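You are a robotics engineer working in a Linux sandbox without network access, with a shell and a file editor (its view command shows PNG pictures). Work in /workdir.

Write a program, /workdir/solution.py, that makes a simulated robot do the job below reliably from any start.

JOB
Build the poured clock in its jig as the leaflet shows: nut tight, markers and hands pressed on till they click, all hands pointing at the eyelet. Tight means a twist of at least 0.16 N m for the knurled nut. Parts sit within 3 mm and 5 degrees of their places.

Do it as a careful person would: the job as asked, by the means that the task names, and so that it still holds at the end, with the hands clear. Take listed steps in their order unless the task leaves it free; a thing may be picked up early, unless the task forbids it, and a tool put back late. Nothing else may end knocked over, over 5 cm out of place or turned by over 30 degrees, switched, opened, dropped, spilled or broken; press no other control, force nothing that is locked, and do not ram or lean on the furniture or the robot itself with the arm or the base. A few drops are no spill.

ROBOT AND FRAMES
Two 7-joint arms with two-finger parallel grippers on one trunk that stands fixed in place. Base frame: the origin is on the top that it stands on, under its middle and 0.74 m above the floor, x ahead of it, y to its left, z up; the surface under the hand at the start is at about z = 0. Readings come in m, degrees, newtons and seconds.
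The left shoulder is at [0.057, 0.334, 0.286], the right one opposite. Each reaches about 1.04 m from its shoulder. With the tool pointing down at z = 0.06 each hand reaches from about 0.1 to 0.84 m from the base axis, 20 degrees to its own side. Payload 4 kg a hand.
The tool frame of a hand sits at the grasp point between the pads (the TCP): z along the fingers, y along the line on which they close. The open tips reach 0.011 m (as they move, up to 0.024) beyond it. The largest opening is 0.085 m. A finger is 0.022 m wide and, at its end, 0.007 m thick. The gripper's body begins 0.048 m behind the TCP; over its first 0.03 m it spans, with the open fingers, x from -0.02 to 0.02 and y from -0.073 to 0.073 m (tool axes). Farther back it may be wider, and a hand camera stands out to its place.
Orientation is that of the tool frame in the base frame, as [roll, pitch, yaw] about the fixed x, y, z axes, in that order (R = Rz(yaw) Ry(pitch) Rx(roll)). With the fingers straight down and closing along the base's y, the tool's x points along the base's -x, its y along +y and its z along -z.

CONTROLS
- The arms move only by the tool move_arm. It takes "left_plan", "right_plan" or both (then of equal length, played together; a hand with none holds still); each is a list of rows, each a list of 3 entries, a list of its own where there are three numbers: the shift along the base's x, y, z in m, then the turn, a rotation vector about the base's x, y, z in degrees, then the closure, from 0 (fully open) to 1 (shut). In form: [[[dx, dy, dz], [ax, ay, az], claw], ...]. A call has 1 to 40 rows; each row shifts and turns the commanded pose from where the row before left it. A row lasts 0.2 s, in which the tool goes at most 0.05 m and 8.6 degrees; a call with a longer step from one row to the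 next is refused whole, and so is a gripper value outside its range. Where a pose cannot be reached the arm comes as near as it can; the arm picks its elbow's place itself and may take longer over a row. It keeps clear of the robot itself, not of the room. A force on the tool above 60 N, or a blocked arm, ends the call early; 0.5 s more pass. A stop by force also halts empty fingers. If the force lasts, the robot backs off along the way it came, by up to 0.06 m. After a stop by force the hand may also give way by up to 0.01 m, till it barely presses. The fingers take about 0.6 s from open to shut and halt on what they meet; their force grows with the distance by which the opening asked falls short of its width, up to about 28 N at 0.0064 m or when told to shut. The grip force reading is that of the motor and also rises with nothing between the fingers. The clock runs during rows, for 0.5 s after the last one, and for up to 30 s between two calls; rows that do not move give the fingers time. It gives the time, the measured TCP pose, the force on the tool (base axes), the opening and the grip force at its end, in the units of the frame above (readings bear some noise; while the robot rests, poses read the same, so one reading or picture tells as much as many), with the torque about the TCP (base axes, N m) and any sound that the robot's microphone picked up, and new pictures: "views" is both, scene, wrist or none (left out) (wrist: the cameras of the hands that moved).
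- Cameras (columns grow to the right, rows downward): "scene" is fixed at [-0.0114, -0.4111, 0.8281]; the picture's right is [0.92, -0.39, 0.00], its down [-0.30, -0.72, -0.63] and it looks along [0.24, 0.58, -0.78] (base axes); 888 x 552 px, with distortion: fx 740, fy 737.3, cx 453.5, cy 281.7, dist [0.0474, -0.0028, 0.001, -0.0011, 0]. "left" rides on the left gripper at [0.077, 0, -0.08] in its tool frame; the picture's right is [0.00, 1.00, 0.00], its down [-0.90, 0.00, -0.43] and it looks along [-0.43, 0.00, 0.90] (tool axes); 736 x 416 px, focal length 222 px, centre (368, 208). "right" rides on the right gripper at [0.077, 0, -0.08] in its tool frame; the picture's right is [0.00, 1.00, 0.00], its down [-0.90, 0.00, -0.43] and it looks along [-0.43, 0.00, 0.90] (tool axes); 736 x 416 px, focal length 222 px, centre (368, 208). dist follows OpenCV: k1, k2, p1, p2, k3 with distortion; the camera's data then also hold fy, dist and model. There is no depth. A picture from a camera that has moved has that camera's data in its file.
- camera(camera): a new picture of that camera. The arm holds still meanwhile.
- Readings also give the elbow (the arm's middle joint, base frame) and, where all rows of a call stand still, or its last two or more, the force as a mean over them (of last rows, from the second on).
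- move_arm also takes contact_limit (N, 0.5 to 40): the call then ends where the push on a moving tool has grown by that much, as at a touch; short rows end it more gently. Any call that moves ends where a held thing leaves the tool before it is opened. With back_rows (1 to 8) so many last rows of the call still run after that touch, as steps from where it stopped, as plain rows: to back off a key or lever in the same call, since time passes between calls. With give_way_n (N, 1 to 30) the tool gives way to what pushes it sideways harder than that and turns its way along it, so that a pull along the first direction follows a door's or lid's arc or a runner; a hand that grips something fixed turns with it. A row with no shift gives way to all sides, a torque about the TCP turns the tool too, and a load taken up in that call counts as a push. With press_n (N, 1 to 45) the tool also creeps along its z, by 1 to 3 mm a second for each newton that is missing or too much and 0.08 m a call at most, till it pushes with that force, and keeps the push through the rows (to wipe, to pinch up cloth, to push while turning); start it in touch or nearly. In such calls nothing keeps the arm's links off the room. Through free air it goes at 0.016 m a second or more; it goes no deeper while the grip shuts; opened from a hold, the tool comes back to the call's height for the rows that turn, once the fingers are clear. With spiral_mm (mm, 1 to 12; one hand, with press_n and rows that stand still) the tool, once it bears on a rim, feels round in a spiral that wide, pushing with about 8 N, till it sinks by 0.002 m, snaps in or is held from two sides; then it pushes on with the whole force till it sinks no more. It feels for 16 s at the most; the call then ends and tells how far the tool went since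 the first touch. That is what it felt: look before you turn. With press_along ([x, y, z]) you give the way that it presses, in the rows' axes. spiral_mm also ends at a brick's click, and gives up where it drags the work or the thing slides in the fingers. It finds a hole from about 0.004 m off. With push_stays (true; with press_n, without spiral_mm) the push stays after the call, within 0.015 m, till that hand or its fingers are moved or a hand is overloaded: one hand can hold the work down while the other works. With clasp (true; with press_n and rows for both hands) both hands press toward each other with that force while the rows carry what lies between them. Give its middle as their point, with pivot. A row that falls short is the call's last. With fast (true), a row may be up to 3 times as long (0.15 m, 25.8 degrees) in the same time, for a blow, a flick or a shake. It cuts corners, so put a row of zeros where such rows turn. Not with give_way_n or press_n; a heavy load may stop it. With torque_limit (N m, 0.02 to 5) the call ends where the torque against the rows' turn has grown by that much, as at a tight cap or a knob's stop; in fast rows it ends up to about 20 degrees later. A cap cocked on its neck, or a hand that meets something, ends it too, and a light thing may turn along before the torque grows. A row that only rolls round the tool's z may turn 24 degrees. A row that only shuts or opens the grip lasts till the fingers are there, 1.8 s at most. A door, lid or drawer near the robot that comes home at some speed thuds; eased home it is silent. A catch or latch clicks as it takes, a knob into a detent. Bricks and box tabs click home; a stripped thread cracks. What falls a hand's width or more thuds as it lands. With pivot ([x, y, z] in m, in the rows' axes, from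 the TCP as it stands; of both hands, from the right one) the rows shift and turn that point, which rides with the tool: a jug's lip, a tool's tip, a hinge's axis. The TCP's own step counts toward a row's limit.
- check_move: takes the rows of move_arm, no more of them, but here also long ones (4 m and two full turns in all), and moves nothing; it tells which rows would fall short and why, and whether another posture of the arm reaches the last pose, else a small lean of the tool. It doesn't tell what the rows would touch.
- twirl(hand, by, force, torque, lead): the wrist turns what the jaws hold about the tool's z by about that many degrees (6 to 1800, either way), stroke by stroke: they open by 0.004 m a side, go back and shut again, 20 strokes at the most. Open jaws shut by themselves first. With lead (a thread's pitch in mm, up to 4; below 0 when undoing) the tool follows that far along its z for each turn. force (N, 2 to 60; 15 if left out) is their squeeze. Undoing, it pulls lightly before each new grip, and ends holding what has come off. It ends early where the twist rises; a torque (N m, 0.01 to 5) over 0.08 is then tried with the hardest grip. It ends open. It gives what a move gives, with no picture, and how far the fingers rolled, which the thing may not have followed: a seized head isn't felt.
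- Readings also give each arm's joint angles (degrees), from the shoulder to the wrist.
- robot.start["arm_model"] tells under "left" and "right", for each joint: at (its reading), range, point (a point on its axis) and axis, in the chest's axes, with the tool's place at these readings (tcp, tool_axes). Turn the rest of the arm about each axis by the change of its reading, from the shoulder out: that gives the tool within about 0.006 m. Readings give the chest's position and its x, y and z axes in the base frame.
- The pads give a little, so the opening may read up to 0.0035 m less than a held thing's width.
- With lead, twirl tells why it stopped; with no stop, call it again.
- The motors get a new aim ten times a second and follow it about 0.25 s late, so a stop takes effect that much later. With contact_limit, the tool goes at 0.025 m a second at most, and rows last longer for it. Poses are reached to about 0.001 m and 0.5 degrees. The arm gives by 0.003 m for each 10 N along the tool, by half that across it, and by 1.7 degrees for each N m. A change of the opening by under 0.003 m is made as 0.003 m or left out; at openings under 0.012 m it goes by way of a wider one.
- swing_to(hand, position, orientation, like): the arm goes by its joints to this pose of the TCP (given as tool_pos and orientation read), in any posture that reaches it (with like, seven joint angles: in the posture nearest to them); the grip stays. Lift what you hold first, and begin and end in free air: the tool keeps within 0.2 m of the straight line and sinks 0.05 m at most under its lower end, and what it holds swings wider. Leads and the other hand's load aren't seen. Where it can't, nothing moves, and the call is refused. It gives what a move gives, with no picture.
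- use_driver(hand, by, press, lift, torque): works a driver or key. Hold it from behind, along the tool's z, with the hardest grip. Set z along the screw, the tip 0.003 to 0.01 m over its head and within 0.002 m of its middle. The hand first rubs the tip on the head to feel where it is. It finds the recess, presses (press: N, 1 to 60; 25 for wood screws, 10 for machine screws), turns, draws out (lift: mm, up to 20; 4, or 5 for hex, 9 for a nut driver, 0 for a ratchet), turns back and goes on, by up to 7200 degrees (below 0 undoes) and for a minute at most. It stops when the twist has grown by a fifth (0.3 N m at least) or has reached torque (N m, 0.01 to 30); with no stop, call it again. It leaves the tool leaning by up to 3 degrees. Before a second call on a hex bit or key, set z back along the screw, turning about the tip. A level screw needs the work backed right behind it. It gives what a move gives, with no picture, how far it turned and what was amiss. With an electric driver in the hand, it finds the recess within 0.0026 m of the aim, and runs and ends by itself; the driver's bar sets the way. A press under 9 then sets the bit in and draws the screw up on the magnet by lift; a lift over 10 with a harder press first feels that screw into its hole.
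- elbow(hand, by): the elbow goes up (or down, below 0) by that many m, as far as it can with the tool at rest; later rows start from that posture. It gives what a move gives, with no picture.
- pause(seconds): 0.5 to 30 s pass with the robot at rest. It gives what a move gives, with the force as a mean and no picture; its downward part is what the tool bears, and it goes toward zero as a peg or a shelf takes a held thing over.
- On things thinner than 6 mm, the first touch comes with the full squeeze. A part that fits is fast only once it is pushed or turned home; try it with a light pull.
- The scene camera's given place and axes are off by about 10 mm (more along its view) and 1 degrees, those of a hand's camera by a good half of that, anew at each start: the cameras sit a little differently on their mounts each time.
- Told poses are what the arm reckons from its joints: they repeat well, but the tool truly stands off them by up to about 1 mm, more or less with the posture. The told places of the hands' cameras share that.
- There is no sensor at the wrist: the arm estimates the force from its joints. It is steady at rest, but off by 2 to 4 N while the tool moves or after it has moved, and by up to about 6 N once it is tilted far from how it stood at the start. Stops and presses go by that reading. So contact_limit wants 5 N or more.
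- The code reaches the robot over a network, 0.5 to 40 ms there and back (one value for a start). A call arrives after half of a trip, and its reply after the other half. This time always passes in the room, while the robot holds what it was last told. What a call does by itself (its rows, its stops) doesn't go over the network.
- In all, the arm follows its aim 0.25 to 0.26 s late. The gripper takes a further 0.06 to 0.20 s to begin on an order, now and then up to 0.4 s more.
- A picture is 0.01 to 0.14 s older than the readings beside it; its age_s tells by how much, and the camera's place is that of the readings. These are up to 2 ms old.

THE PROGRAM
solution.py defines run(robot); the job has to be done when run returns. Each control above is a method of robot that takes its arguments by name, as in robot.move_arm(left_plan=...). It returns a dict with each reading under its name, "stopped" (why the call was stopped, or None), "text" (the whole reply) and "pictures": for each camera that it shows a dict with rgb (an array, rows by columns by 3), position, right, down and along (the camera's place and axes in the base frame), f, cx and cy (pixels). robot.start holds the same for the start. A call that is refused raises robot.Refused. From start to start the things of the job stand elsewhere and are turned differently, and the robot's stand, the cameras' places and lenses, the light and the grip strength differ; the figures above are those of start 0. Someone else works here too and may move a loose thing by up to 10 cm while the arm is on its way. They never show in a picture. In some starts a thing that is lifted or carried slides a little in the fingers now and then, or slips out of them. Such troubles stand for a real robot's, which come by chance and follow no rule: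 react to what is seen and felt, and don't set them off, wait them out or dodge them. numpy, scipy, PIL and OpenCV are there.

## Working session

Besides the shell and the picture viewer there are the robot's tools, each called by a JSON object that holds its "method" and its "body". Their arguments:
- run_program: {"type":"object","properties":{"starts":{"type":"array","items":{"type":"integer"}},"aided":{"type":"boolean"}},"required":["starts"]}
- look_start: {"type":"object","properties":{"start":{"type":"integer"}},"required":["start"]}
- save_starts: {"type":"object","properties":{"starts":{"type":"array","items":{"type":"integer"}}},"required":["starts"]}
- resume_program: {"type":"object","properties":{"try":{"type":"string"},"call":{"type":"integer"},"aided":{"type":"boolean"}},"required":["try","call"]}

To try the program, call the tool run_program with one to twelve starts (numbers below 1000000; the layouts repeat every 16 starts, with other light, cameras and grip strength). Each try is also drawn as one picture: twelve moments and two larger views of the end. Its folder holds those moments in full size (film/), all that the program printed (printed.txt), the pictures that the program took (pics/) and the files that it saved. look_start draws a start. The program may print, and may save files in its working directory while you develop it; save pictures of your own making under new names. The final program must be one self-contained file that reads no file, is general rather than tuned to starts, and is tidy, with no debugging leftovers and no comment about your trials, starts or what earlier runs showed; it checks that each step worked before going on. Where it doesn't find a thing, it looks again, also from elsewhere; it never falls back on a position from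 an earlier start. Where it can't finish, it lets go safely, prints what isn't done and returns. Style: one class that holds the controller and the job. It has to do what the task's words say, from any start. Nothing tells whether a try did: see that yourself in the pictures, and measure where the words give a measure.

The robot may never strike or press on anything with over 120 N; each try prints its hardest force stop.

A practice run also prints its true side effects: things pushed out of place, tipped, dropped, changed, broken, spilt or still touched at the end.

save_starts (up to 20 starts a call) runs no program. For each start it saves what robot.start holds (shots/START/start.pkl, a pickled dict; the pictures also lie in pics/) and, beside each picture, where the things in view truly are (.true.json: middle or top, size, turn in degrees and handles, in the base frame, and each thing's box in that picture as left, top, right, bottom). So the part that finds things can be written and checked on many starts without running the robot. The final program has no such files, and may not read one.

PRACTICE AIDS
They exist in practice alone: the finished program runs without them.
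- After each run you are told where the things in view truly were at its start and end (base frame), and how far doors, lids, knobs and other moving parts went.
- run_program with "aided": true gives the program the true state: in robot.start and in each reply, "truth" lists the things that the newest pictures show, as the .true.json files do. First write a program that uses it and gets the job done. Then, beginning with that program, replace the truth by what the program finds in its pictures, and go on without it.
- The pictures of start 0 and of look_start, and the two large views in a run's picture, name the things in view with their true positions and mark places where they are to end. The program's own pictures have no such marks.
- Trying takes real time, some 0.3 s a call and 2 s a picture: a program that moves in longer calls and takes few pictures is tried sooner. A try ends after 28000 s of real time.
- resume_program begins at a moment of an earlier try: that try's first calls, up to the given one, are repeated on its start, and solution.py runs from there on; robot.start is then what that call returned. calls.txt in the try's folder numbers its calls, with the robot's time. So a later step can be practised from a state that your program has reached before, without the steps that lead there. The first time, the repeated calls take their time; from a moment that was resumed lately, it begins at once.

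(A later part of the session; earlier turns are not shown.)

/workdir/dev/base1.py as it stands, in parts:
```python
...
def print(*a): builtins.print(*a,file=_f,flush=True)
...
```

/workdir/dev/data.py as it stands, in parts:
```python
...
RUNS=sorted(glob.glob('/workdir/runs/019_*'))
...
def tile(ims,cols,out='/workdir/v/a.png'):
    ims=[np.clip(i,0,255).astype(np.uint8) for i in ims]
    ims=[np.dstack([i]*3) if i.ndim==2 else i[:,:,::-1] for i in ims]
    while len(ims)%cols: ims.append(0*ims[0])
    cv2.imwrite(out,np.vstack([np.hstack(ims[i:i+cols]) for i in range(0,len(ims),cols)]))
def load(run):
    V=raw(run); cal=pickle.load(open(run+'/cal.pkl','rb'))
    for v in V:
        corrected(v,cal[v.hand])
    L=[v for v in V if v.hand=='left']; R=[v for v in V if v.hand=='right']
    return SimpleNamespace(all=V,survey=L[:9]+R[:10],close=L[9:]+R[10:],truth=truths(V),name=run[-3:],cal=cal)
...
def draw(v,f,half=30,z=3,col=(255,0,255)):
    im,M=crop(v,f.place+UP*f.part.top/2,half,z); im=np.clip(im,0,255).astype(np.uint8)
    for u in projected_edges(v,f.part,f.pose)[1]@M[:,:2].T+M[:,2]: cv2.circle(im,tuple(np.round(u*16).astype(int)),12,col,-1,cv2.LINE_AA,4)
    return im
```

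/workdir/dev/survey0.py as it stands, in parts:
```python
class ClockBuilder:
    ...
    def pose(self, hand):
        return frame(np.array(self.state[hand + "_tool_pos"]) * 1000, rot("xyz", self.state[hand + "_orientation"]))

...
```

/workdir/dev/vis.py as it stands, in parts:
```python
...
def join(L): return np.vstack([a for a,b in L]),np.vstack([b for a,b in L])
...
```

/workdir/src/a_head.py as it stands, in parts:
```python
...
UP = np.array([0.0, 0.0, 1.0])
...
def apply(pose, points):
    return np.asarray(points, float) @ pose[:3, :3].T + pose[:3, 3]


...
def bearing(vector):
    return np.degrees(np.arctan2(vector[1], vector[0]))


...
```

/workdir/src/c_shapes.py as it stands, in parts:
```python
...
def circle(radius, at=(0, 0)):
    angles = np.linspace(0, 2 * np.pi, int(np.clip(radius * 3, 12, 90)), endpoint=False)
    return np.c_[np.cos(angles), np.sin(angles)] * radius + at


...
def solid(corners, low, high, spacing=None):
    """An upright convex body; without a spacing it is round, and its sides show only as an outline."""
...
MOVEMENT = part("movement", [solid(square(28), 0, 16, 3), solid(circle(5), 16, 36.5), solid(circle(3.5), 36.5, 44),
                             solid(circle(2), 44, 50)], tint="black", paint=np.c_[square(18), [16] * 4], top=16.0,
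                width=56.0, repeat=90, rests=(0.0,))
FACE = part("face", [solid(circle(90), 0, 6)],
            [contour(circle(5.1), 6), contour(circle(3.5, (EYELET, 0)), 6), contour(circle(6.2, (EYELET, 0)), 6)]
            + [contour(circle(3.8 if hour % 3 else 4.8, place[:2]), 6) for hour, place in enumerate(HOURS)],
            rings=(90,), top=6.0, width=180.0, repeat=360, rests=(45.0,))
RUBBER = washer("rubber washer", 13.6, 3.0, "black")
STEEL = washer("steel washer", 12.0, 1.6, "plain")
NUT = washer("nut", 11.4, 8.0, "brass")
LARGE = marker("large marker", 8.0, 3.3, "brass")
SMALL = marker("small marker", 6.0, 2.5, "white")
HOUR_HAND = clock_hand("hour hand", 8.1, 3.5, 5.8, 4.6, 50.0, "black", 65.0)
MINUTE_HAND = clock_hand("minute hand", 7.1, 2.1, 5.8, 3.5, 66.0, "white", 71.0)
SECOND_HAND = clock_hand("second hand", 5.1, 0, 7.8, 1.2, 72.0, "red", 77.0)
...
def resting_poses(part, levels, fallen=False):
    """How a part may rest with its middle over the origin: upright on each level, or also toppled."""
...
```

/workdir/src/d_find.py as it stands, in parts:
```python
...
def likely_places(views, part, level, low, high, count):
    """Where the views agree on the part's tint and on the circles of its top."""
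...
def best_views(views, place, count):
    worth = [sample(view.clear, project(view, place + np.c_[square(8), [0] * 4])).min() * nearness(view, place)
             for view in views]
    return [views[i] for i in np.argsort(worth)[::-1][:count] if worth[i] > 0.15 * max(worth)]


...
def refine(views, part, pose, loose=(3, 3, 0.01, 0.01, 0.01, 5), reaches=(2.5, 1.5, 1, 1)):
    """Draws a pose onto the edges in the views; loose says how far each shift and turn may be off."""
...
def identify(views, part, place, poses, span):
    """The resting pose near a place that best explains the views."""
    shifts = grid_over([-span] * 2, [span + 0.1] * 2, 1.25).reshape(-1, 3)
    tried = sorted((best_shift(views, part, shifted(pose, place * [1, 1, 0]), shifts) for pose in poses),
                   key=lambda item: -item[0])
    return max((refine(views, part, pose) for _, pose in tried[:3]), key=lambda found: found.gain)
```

View /workdir/v/a.png

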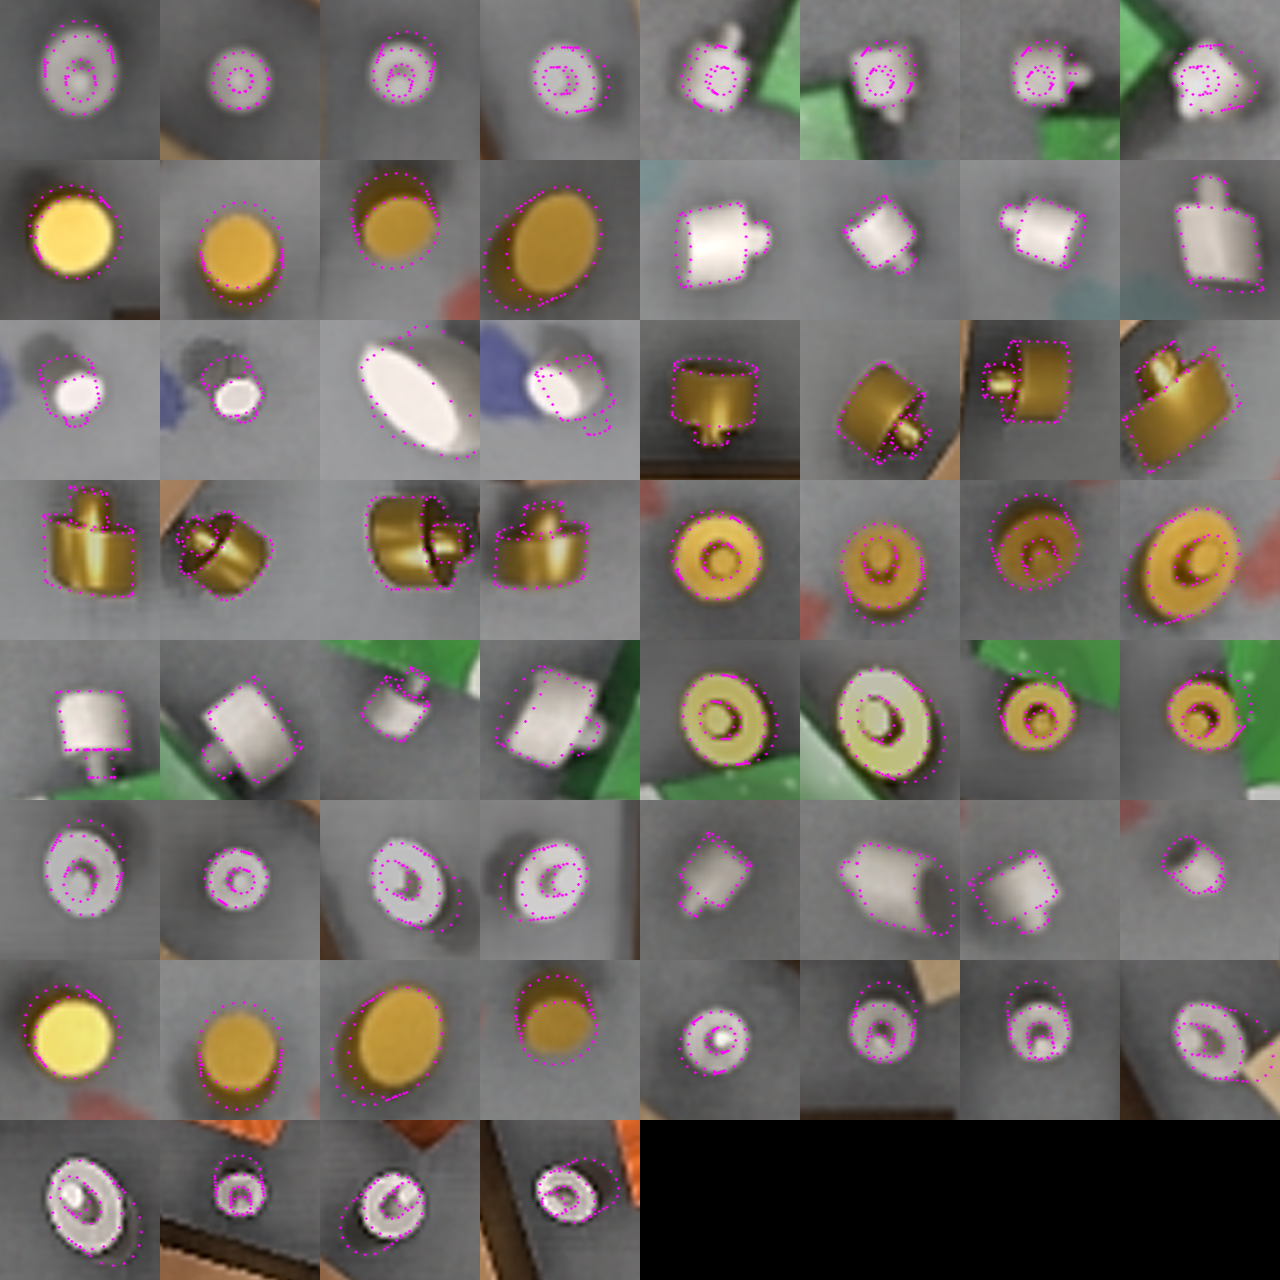

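```bash
cd /workdir && cat > dev/t_geo.py <<'EOF'
exec(open('/workdir/dev/data.py').read())
ims=[]
for run in RUNS:
    D=load(run)
    for u in D.truth:
        if 'marker' in u['name'] and u['tilt']>20:
            part=LARGE if 'large' in u['name'] else SMALL
            vs=best_views(D.all,u['c'],3)
            f=identify(vs,part,u['c']*[1,1,0],resting_poses(part,part.rests),3)
            print(D.name,u['name'][:5],u['c'],u['tilt'],np.array(u['size'])*1000,apply(f.pose,[0,0,7.5])-u['c'],'%.2f %.2f'%(f.fit,f.pose[2,2]))
            ims+=[draw(v,f,19,5) for v in (vs*4)[:3]]
tile(ims,9)
EOF
python dev/t_geo.py
```

```text
114 small [ 309. -101.    8.] 180 [12. 12. 15.] [-0.55  0.11 -0.5 ] 0.45 -1.00
115 small [ 277. -365.    6.] 90 [12. 12. 15.] [0.85 0.17 0.  ] 0.58 0.00
117 small [ 384. -299.    6.] 90 [12. 12. 15.] [ 0.15 -0.53 -0.  ] 0.58 -0.00
119 large [ 211. -131.    8.] 90 [16. 16. 15.] [-0.68 -0.32 -0.  ] 0.76 0.00
119 large [ 350. -161.    8.] 90 [16. 16. 15.] [-0.34 -0.05 -0.  ] 0.61 0.00
120 large [ 368. -162.    8.] 180 [16. 16. 15.] [-0.33 -0.31 -0.5 ] 0.67 -1.00
120 small [ 243. -305.    7.] 104 [12. 12. 15.] [ 0.58  0.25 -1.  ] 0.55 -0.00
121 large [ 249. -305.    8.] 180 [16. 16. 15.] [ 0.29 -0.42 -0.5 ] 0.77 -1.00
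121 small [ 263. -103.    8.] 180 [12. 12. 15.] [ 0.24  0.21 -0.5 ] 0.64 -1.00
123 small [ 175. -243.    6.] 90 [12. 12. 15.] [0.04 0.52 0.  ] 0.69 -0.00
126 small [ 273. -151.    8.] 180 [12. 12. 15.] [-0.23 -0.05 -0.5 ] 0.58 -1.00
126 large [128. -24.   8.] 90 [16. 16. 15.] [-0.42 -1.01 -0.  ] 0.43 -0.00
127 small [ 254. -245.    8.] 180 [12. 12. 15.] [ 0.18  0.28 -0.5 ] 0.72 -1.00
```

View /workdir/v/a.png

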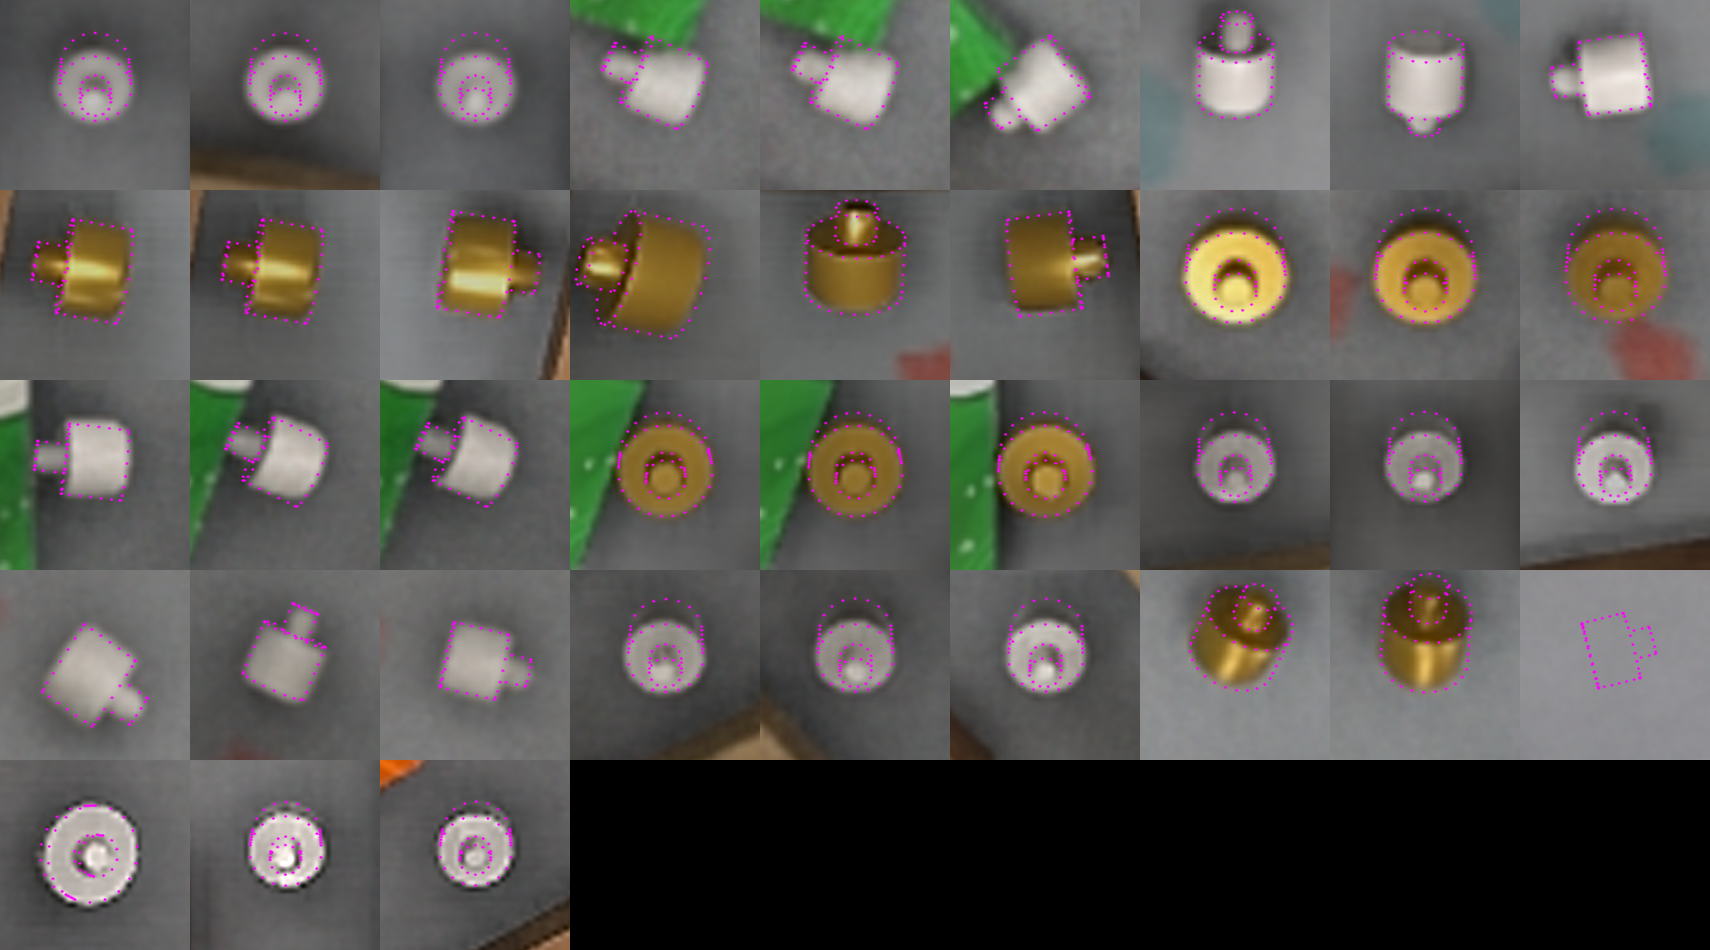

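```bash
cd /workdir && cat > dev/t_geo.py <<'EOF'
exec(open('/workdir/dev/data.py').read())
cases={'large':[],'small':[]}
for run in RUNS:
    D=load(run)
    for u in D.truth:
        if 'marker' in u['name'] and not (D.name=='126' and 'large' in u['name']):
            part=LARGE if 'large' in u['name'] else SMALL
            vs=[v for v in best_views(D.close,u['c'],3) if np.linalg.norm(v.pose[:3,3]-u['c'])<215]
            if len(vs)<(2 if u['tilt']>20 else 1): continue
            if u['tilt']<20 and len(cases[u['name'][:5]])>14: continue
            f=identify(vs,part,u['c']*[1,1,0],resting_poses(part,part.rests),3)
            cases[u['name'][:5]].append((vs,f.pose,u['tilt']))
    for v in D.all: v.maps={}
    del D
for k,x0 in (('large',[8,5,3.3,15]),('small',[6,5,2.5,15])):
    x=np.array(x0,float)
    def score(x):
        p=part_(x); return sum(refine(vs,p,pose,(3,3,.3,.01,.01,5),(1.5,1)).fit*(3 if t>20 else 1) for vs,pose,t in cases[k])
    def part_(x): return SimpleNamespace(**{**vars(SMALL),'solids':[solid(circle(x[0]),x[1],x[3]),solid(circle(x[2]),0,x[1])]})
    for it in range(2):
        for i in range(3):
            ds=np.array([-.6,-.3,0,.3,.6])*(1.5 if i==1 else 1); s=[score(x+np.eye(4)[i]*d) for d in ds]; x[i]+=ds[np.argmax(s)]
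            print(k,i,np.round(s,2),x)
EOF
python dev/t_geo.py
```

```text
Traceback (most recent call last):
  File "/workdir/dev/t_geo.py", line 22, in <module>
    ds=np.array([-.6,-.3,0,.3,.6])*(1.5 if i==1 else 1); s=[score(x+np.eye(4)[i]*d) for d in ds]; x[i]+=ds[np.argmax(s)]
                                                            ~~~~~^^^^^^^^^^^^^^^^^^
  File "/workdir/dev/t_geo.py", line 18, in score
    p=part_(x); return sum(refine(vs,p,pose,(3,3,.3,.01,.01,5),(1.5,1)).fit*(3 if t>20 else 1) for vs,pose,t in cases[k])
                       ~~~^^^^^^^^^^^^^^^^^^^^^^^^^^^^^^^^^^^^^^^^^^^^^^^^^^^^^^^^^^^^^^^^^^^^^^^^^^^^^^^^^^^^^^^^^^^^^^^
  File "/workdir/dev/t_geo.py", line 18, in <genexpr>
    p=part_(x); return sum(refine(vs,p,pose,(3,3,.3,.01,.01,5),(1.5,1)).fit*(3 if t>20 else 1) for vs,pose,t in cases[k])
                           ~~~~~~^^^^^^^^^^^^^^^^^^^^^^^^^^^^^^^^^^^^^^
  File "/workdir/src/d_find.py", line 100, in refine
    pivot = frame(apply(pose, UP * (10 if part in (LARGE, SMALL) else 0)))
                                          ^^^^^^^^^^^^^^^^^^^^^^
ValueError: operands could not be broadcast together with shapes (18,2) (22,2) 
```

```bash
cd /workdir && sed -i "s/return SimpleNamespace(\*\*{\*\*vars(SMALL),/return SimpleNamespace(**{**vars(SMALL),'name':'q',/" dev/t_geo.py && python dev/t_geo.py
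```

```text
large 0 [16.01 16.2  15.81 13.64 11.8 ] [ 7.7  5.   3.3 15. ]
large 1 [15.87 16.04 16.2  16.02 15.42] [ 7.7  5.   3.3 15. ]
large 2 [15.89 16.05 16.2  15.96 15.5 ] [ 7.7  5.   3.3 15. ]
large 0 [15.57 16.01 16.2  15.81 13.64] [ 7.7  5.   3.3 15. ]
large 1 [15.87 16.04 16.2  16.02 15.42] [ 7.7  5.   3.3 15. ]
large 2 [15.89 16.05 16.2  15.96 15.5 ] [ 7.7  5.   3.3 15. ]
small 0 [19.27 21.22 22.66 22.05 18.56] [ 6.   5.   2.5 15. ]
small 1 [21.29 22.42 22.66 22.36 21.58] [ 6.   5.   2.5 15. ]
small 2 [22.32 22.63 22.66 21.81 21.04] [ 6.   5.   2.5 15. ]
small 0 [19.27 21.22 22.66 22.05 18.56] [ 6.   5.   2.5 15. ]
small 1 [21.29 22.42 22.66 22.36 21.58] [ 6.   5.   2.5 15. ]
small 2 [22.32 22.63 22.66 21.81 21.04] [ 6.   5.   2.5 15. ]
```

```bash
cd /workdir && sed -i 's/marker("large marker", 8.0, 3.3/marker("large marker", 7.7, 3.3/' src/c_shapes.py && cat > dev/t_parts.py <<'EOF'
exec(open('/workdir/dev/data.py').read())
ims=[]
PARTS={'movement':MOVEMENT,'face':FACE,'rubber':RUBBER,'steel':STEEL,'nut':NUT,'hour':HOUR_HAND,'minute':MINUTE_HAND,'second':SECOND_HAND}
for key in sys.argv[1:]:
  part=PARTS[key]
  for run in RUNS:
    D=load(run); S=D.survey; t=time.time()
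    T=[u for u in D.truth if (key+' hand' if part.repeat==360 and part is not FACE else key) in u['name']]
    out=[];best=None
    for s,p in likely_places(S,part,part.rests[0],(0,-540),(560,480),3):
        vs=best_views(S,p+UP*(part.rests[0]+part.top),3)
        f=identify(vs,part,p,resting_poses(part,part.rests),2.5)
        d=f.place-T[0]['c'] if T else f.place
        out.append('%.2f (%.1f,%.1f) %.0f f%.2f t%.2f g%.0f'%(s,d[0],d[1],bearing(f.pose[:3,0]),f.fit,f.tint,f.gain))
        if best is None or f.gain>best.gain: best,bv=f,vs
    print(D.name,key,T[0]['yaw'] if T else '',' | '.join(out),'%.1fs'%(time.time()-t))
    v=best_views(D.all,best.place,1)[0]
    h={'face':130,'movement':65}.get(key,65 if part.repeat else 26)
    ims.append(draw(v,best,h,130//h if h!=130 else 1))
tile(ims,5 if len(ims)<16 else 10)
EOF
python dev/t_parts.py movement face rubber steel nut
```

```text
114 movement 110.0 0.74 (-2.6,-0.8) 21 f0.35 t0.92 g-1 | 0.73 (-220.5,-722.1) -1 f0.17 t0.99 g-70 | 0.73 (-84.6,-726.1) 30 f0.06 t1.00 g-130 2.0s
115 movement -35.0 0.74 (-0.2,-1.1) 55 f0.57 t1.00 g102 | 0.64 (-57.1,-762.0) 17 f0.17 t0.76 g-58 | 0.63 (-192.0,-764.1) 77 f0.19 t0.75 g-63 2.1s
117 movement -103.0 0.77 (-1.6,-0.7) 77 f0.63 t1.00 g114 | 0.62 (-186.3,-664.6) 77 f0.18 t0.67 g-63 | 0.61 (-50.8,-665.0) -0 f0.20 t0.50 g-81 1.8s
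118 movement 28.0 0.72 (-6.3,-1.2) 24 f0.25 t1.00 g-56 | 0.63 (-452.9,-125.7) 5 f0.17 t0.86 g-60 | 0.45 (-85.1,-642.0) 66 f0.23 t0.38 g-27 1.2s
119 movement -66.0 0.74 (-252.4,-804.5) -1 f0.23 t0.86 g-47 | 0.73 (-119.9,-802.3) 0 f0.22 t0.89 g-55 | 0.72 (-6.5,0.2) 20 f0.22 t1.00 g-75 1.7s
120 movement 41.0 0.74 (-235.3,-633.7) -1 f0.21 t1.00 g-56 | 0.73 (-100.8,-636.8) 55 f0.11 t1.00 g-117 | 0.70 (-6.5,-3.0) 40 f0.32 t1.00 g-16 1.0s
121 movement -91.0 0.74 (-3.1,-2.6) -1 f0.36 t0.92 g4 | 0.72 (-54.4,-697.4) 25 f0.13 t1.00 g-76 | 0.69 (-190.0,-698.7) -1 f0.22 t0.86 g-50 1.0s
123 movement -14.0 0.78 (-0.4,0.1) 79 f0.45 t1.00 g46 | 0.62 (-189.4,-635.4) 73 f0.16 t0.69 g-68 | 0.62 (-406.0,-118.7) 1 f0.16 t0.72 g-61 1.1s
126 movement 17.0 0.76 (0.4,0.0) 14 f0.61 t1.00 g116 | 0.65 (-319.5,-209.3) 48 f0.18 t0.86 g-57 | 0.64 (-21.3,-737.0) 0 f0.25 t0.58 g-38 1.4s
127 movement -138.0 0.75 (-82.3,-755.8) -0 f0.18 t0.70 g-63 | 0.71 (-156.3,-760.5) 54 f0.27 t1.00 g-32 | 0.70 (-83.1,-685.0) -0 f0.33 t1.00 g-9 1.0s
114 face -108.0 0.62 (0.0,-0.4) -18 f0.47 t1.00 g114 | 0.33 (23.6,-178.3) -57 f0.16 t1.00 g-184 | 0.25 (38.8,-687.0) -132 f0.12 t1.00 g-206 2.2s
115 face -63.0 0.63 (0.1,-0.1) 26 f0.58 t1.00 g256 | 0.32 (70.7,-228.3) -171 f0.16 t1.00 g-168 | 0.22 (92.0,-688.8) 150 f0.16 t1.00 g-175 2.2s
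117 face -65.0 0.63 (-0.0,0.0) 25 f0.62 t1.00 g324 | 0.29 (105.4,-203.1) 153 f0.16 t1.00 g-175 | 0.21 (134.8,-668.4) 108 f0.16 t1.00 g-173 3.0s
118 face -54.0 0.65 (-0.8,-0.7) 36 f0.49 t1.00 g163 | 0.35 (62.0,-229.4) 9 f0.17 t1.00 g-184 | 0.18 (173.5,-368.2) -102 f0.11 t1.00 g-263 3.1s
119 face -86.0 0.62 (0.1,-0.1) 4 f0.52 t1.00 g174 | 0.31 (57.6,-225.8) 18 f0.11 t1.00 g-228 | 0.24 (71.5,-730.5) -108 f0.24 t1.00 g-108 2.8s
120 face -119.0 0.63 (0.4,0.2) -29 f0.62 t1.00 g221 | 0.33 (2.1,-262.2) 123 f0.15 t1.00 g-189 | 0.25 (20.0,-767.1) -138 f0.17 t1.00 g-164 2.2s
121 face -121.0 0.65 (-0.4,0.1) -32 f0.60 t1.00 g222 | 0.31 (47.1,-248.1) 12 f0.11 t1.00 g-228 | 0.24 (62.1,-753.3) -132 f0.18 t1.00 g-160 2.6s
123 face -67.0 0.63 (0.5,0.4) 23 f0.53 t1.00 g198 | 0.31 (83.7,-186.4) 63 f0.15 t1.00 g-189 | 0.20 (109.0,-650.8) -161 f0.15 t1.00 g-171 2.3s
126 face -115.0 0.63 (-0.1,-0.2) -25 f0.68 t1.00 g404 | 0.35 (92.4,-194.0) 174 f0.18 t1.00 g-145 | 0.20 (371.0,-202.7) -37 f0.30 t1.00 g-38 2.6s
127 face -80.0 0.65 (0.1,0.4) 10 f0.53 t1.00 g197 | 0.31 (20.2,-264.9) -15 f0.17 t1.00 g-167 | 0.29 (24.0,-792.7) 150 f0.20 t1.00 g-165 2.1s
114 rubber -67.0 0.48 (-0.5,-0.5) 0 f0.74 t1.00 g71 | 0.18 (-206.5,-353.9) -0 f0.16 t1.00 g-25 | 0.16 (-46.4,-352.5) -0 f0.18 t0.94 g-20 1.8s
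115 rubber -88.0 0.49 (-0.7,0.0) -0 f0.79 t1.00 g78 | 0.18 (-226.8,-350.6) -0 f0.22 t0.93 g-17 | 0.14 (-72.4,-207.2) -0 f0.24 t0.58 g-18 1.8s
117 rubber -75.0 0.49 (-0.3,-0.3) 0 f0.59 t1.00 g42 | 0.18 (-173.0,-334.7) 0 f0.19 t0.97 g-20 | 0.16 (33.6,304.6) 0 f0.24 t1.00 g-16 3.0s
118 rubber -57.0 0.53 (-1.2,0.4) -0 f0.70 t1.00 g66 | 0.17 (96.7,489.0) 0 f0.19 t0.99 g-28 | 0.15 (80.9,449.0) 0 f0.21 t0.99 g-25 3.4s
119 rubber -88.0 0.51 (-1.3,-0.8) 0 f0.74 t1.00 g70 | 0.18 (-54.3,-310.8) 0 f0.21 t1.00 g-22 | 0.18 (-214.8,-309.5) 0 f0.23 t0.98 g-17 3.3s
120 rubber -70.0 0.46 (-0.4,-0.2) -0 f0.71 t1.00 g68 | 0.18 (-202.4,-354.7) 0 f0.17 t1.00 g-25 | 0.16 (44.2,277.3) 0 f0.22 t1.00 g-20 3.9s
121 rubber -72.0 0.49 (-0.7,0.1) 0 f0.81 t1.00 g81 | 0.16 (-188.1,-338.5) -0 f0.19 t0.89 g-22 | 0.16 (-28.9,-335.4) -0 f0.26 t1.00 g-11 4.3s
123 rubber -78.0 0.48 (-0.3,0.5) 0 f0.70 t1.00 g60 | 0.17 (-172.8,-333.2) -0 f0.18 t0.85 g-21 | 0.16 (38.2,275.1) -0 f0.20 t1.00 g-25 2.0s
126 rubber -91.0 0.50 (-0.2,0.4) -0 f0.75 t1.00 g69 | 0.17 (-81.8,-322.0) -0 f0.20 t1.00 g-21 | 0.17 (-240.9,-317.3) 0 f0.21 t0.91 g-18 1.8s
127 rubber -105.0 0.51 (-0.5,0.3) 0 f0.76 t1.00 g78 | 0.18 (-40.7,-336.6) -0 f0.23 t1.00 g-20 | 0.15 (-202.0,-394.4) -0 f0.17 t0.85 g-30 2.0s
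114 steel -67.0 0.61 (-1.0,-0.5) 0 f0.79 t1.00 g52 | 0.32 (-21.8,47.5) -0 f0.28 t1.00 g-9 | 0.26 (-94.7,-31.2) -0 f0.14 t1.00 g-24 2.7s
115 steel -88.0 0.57 (0.2,0.1) -0 f0.85 t1.00 g56 | 0.33 (-102.1,-58.6) 0 f0.26 t0.98 g-11 | 0.30 (-2.6,52.1) -0 f0.35 t0.99 g-0 3.0s
117 steel -75.0 0.59 (-0.1,-0.8) 0 f0.76 t1.00 g44 | 0.32 (-13.0,50.0) 0 f0.31 t1.00 g-5 | 0.23 (-48.0,-64.4) -0 f0.20 t1.00 g-17 2.6s
118 steel -57.0 0.61 (-1.0,-0.0) -0 f0.90 t1.00 g62 | 0.32 (-29.7,45.5) -0 f0.28 t0.94 g-9 | 0.25 (-218.8,113.6) 0 f0.23 t0.98 g-14 3.0s
119 steel -88.0 0.56 (-1.0,-0.6) -0 f0.91 t1.00 g61 | 0.31 (-3.8,50.1) -0 f0.40 t0.97 g7 | 0.28 (-77.8,122.1) 0 f0.31 t0.92 g-5 2.5s
120 steel -70.0 0.62 (-0.5,-0.4) 0 f0.84 t1.00 g60 | 0.30 (-19.3,49.6) -0 f0.31 t1.00 g-5 | 0.29 (-86.7,-96.4) 0 f0.19 t1.00 g-17 3.2s
121 steel -72.0 0.63 (0.3,0.4) -0 f0.94 t1.00 g70 | 0.31 (-13.3,50.7) 0 f0.28 t0.92 g-8 | 0.27 (-133.7,-103.2) -0 f0.26 t0.90 g-11 3.2s
123 steel -78.0 0.62 (-0.1,0.8) -0 f0.83 t1.00 g50 | 0.31 (-11.2,51.3) -0 f0.30 t1.00 g-6 | 0.26 (-69.6,72.1) 0 f0.21 t1.00 g-15 2.8s
126 steel -91.0 0.61 (0.2,0.1) -0 f0.89 t1.00 g59 | 0.32 (-98.6,-49.5) -0 f0.20 t1.00 g-17 | 0.31 (0.1,53.0) 0 f0.32 t1.00 g-3 2.9s
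127 steel -105.0 0.62 (-0.3,0.4) -0 f0.96 t1.00 g70 | 0.32 (-9.0,114.3) -0 f0.31 t1.00 g-6 | 0.30 (13.9,48.4) -0 f0.34 t0.97 g-1 2.6s
114 nut  0.54 (487.1,-214.1) 0 f0.44 t1.00 g14 | 0.17 (284.3,-218.5) 0 f0.21 t0.45 g-18 | 0.10 (530.6,328.9) -0 f0.10 t0.19 g-40 3.0s
115 nut -88.0 0.53 (-0.1,0.2) -0 f0.56 t1.00 g34 | 0.27 (-151.0,42.7) 0 f0.27 t0.49 g-12 | 0.20 (-188.4,3.9) -0 f0.23 t0.35 g-20 3.0s
117 nut  0.54 (440.7,-285.6) -0 f0.55 t1.00 g35 | 0.25 (320.3,-227.7) -0 f0.24 t0.47 g-17 | 0.22 (239.5,-189.9) -0 f0.26 t0.44 g-13 3.1s
118 nut  0.54 (445.1,-433.1) -0 f0.68 t1.00 g40 | 0.30 (319.3,-382.9) -0 f0.29 t0.46 g-9 | 0.10 (158.5,-478.5) -0 f0.21 t0.49 g-25 3.2s
119 nut -88.0 0.56 (-0.6,-0.5) 0 f0.71 t1.00 g55 | 0.18 (-218.9,7.3) 0 f0.32 t0.32 g-5 | 0.17 (-181.3,48.7) 0 f0.36 t0.45 g1 2.7s
120 nut  0.52 (478.0,-216.9) 0 f0.59 t1.00 g37 | 0.11 (510.9,-530.5) -0 f0.21 t0.38 g-14 | 0.10 (463.1,-530.9) 0 f0.25 t0.28 g-11 2.7s
121 nut -72.0 0.58 (-0.2,-0.3) 0 f0.66 t1.00 g47 | 0.21 (-139.7,57.1) 0 f0.22 t0.37 g-18 | 0.12 (52.0,-298.0) 0 f0.22 t0.33 g-13 1.6s
123 nut -78.0 0.60 (-0.5,0.3) 0 f0.60 t1.00 g39 | 0.21 (-114.2,55.9) -0 f0.24 t0.36 g-15 | 0.08 (-83.3,-172.5) -0 f0.20 t0.33 g-19 3.3s
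126 nut  0.58 (431.5,-303.7) 0 f0.62 t1.00 g43 | 0.27 (270.5,-229.2) -0 f0.30 t0.52 g-6 | 0.22 (194.2,-309.4) -0 f0.22 t0.43 g-19 3.2s
127 nut  0.62 (365.6,-188.9) 0 f0.69 t1.00 g56 | 0.14 (303.5,-123.5) -0 f0.35 t0.44 g1 | 0.12 (160.5,51.4) 0 f0.24 t0.32 g-15 3.0s
```

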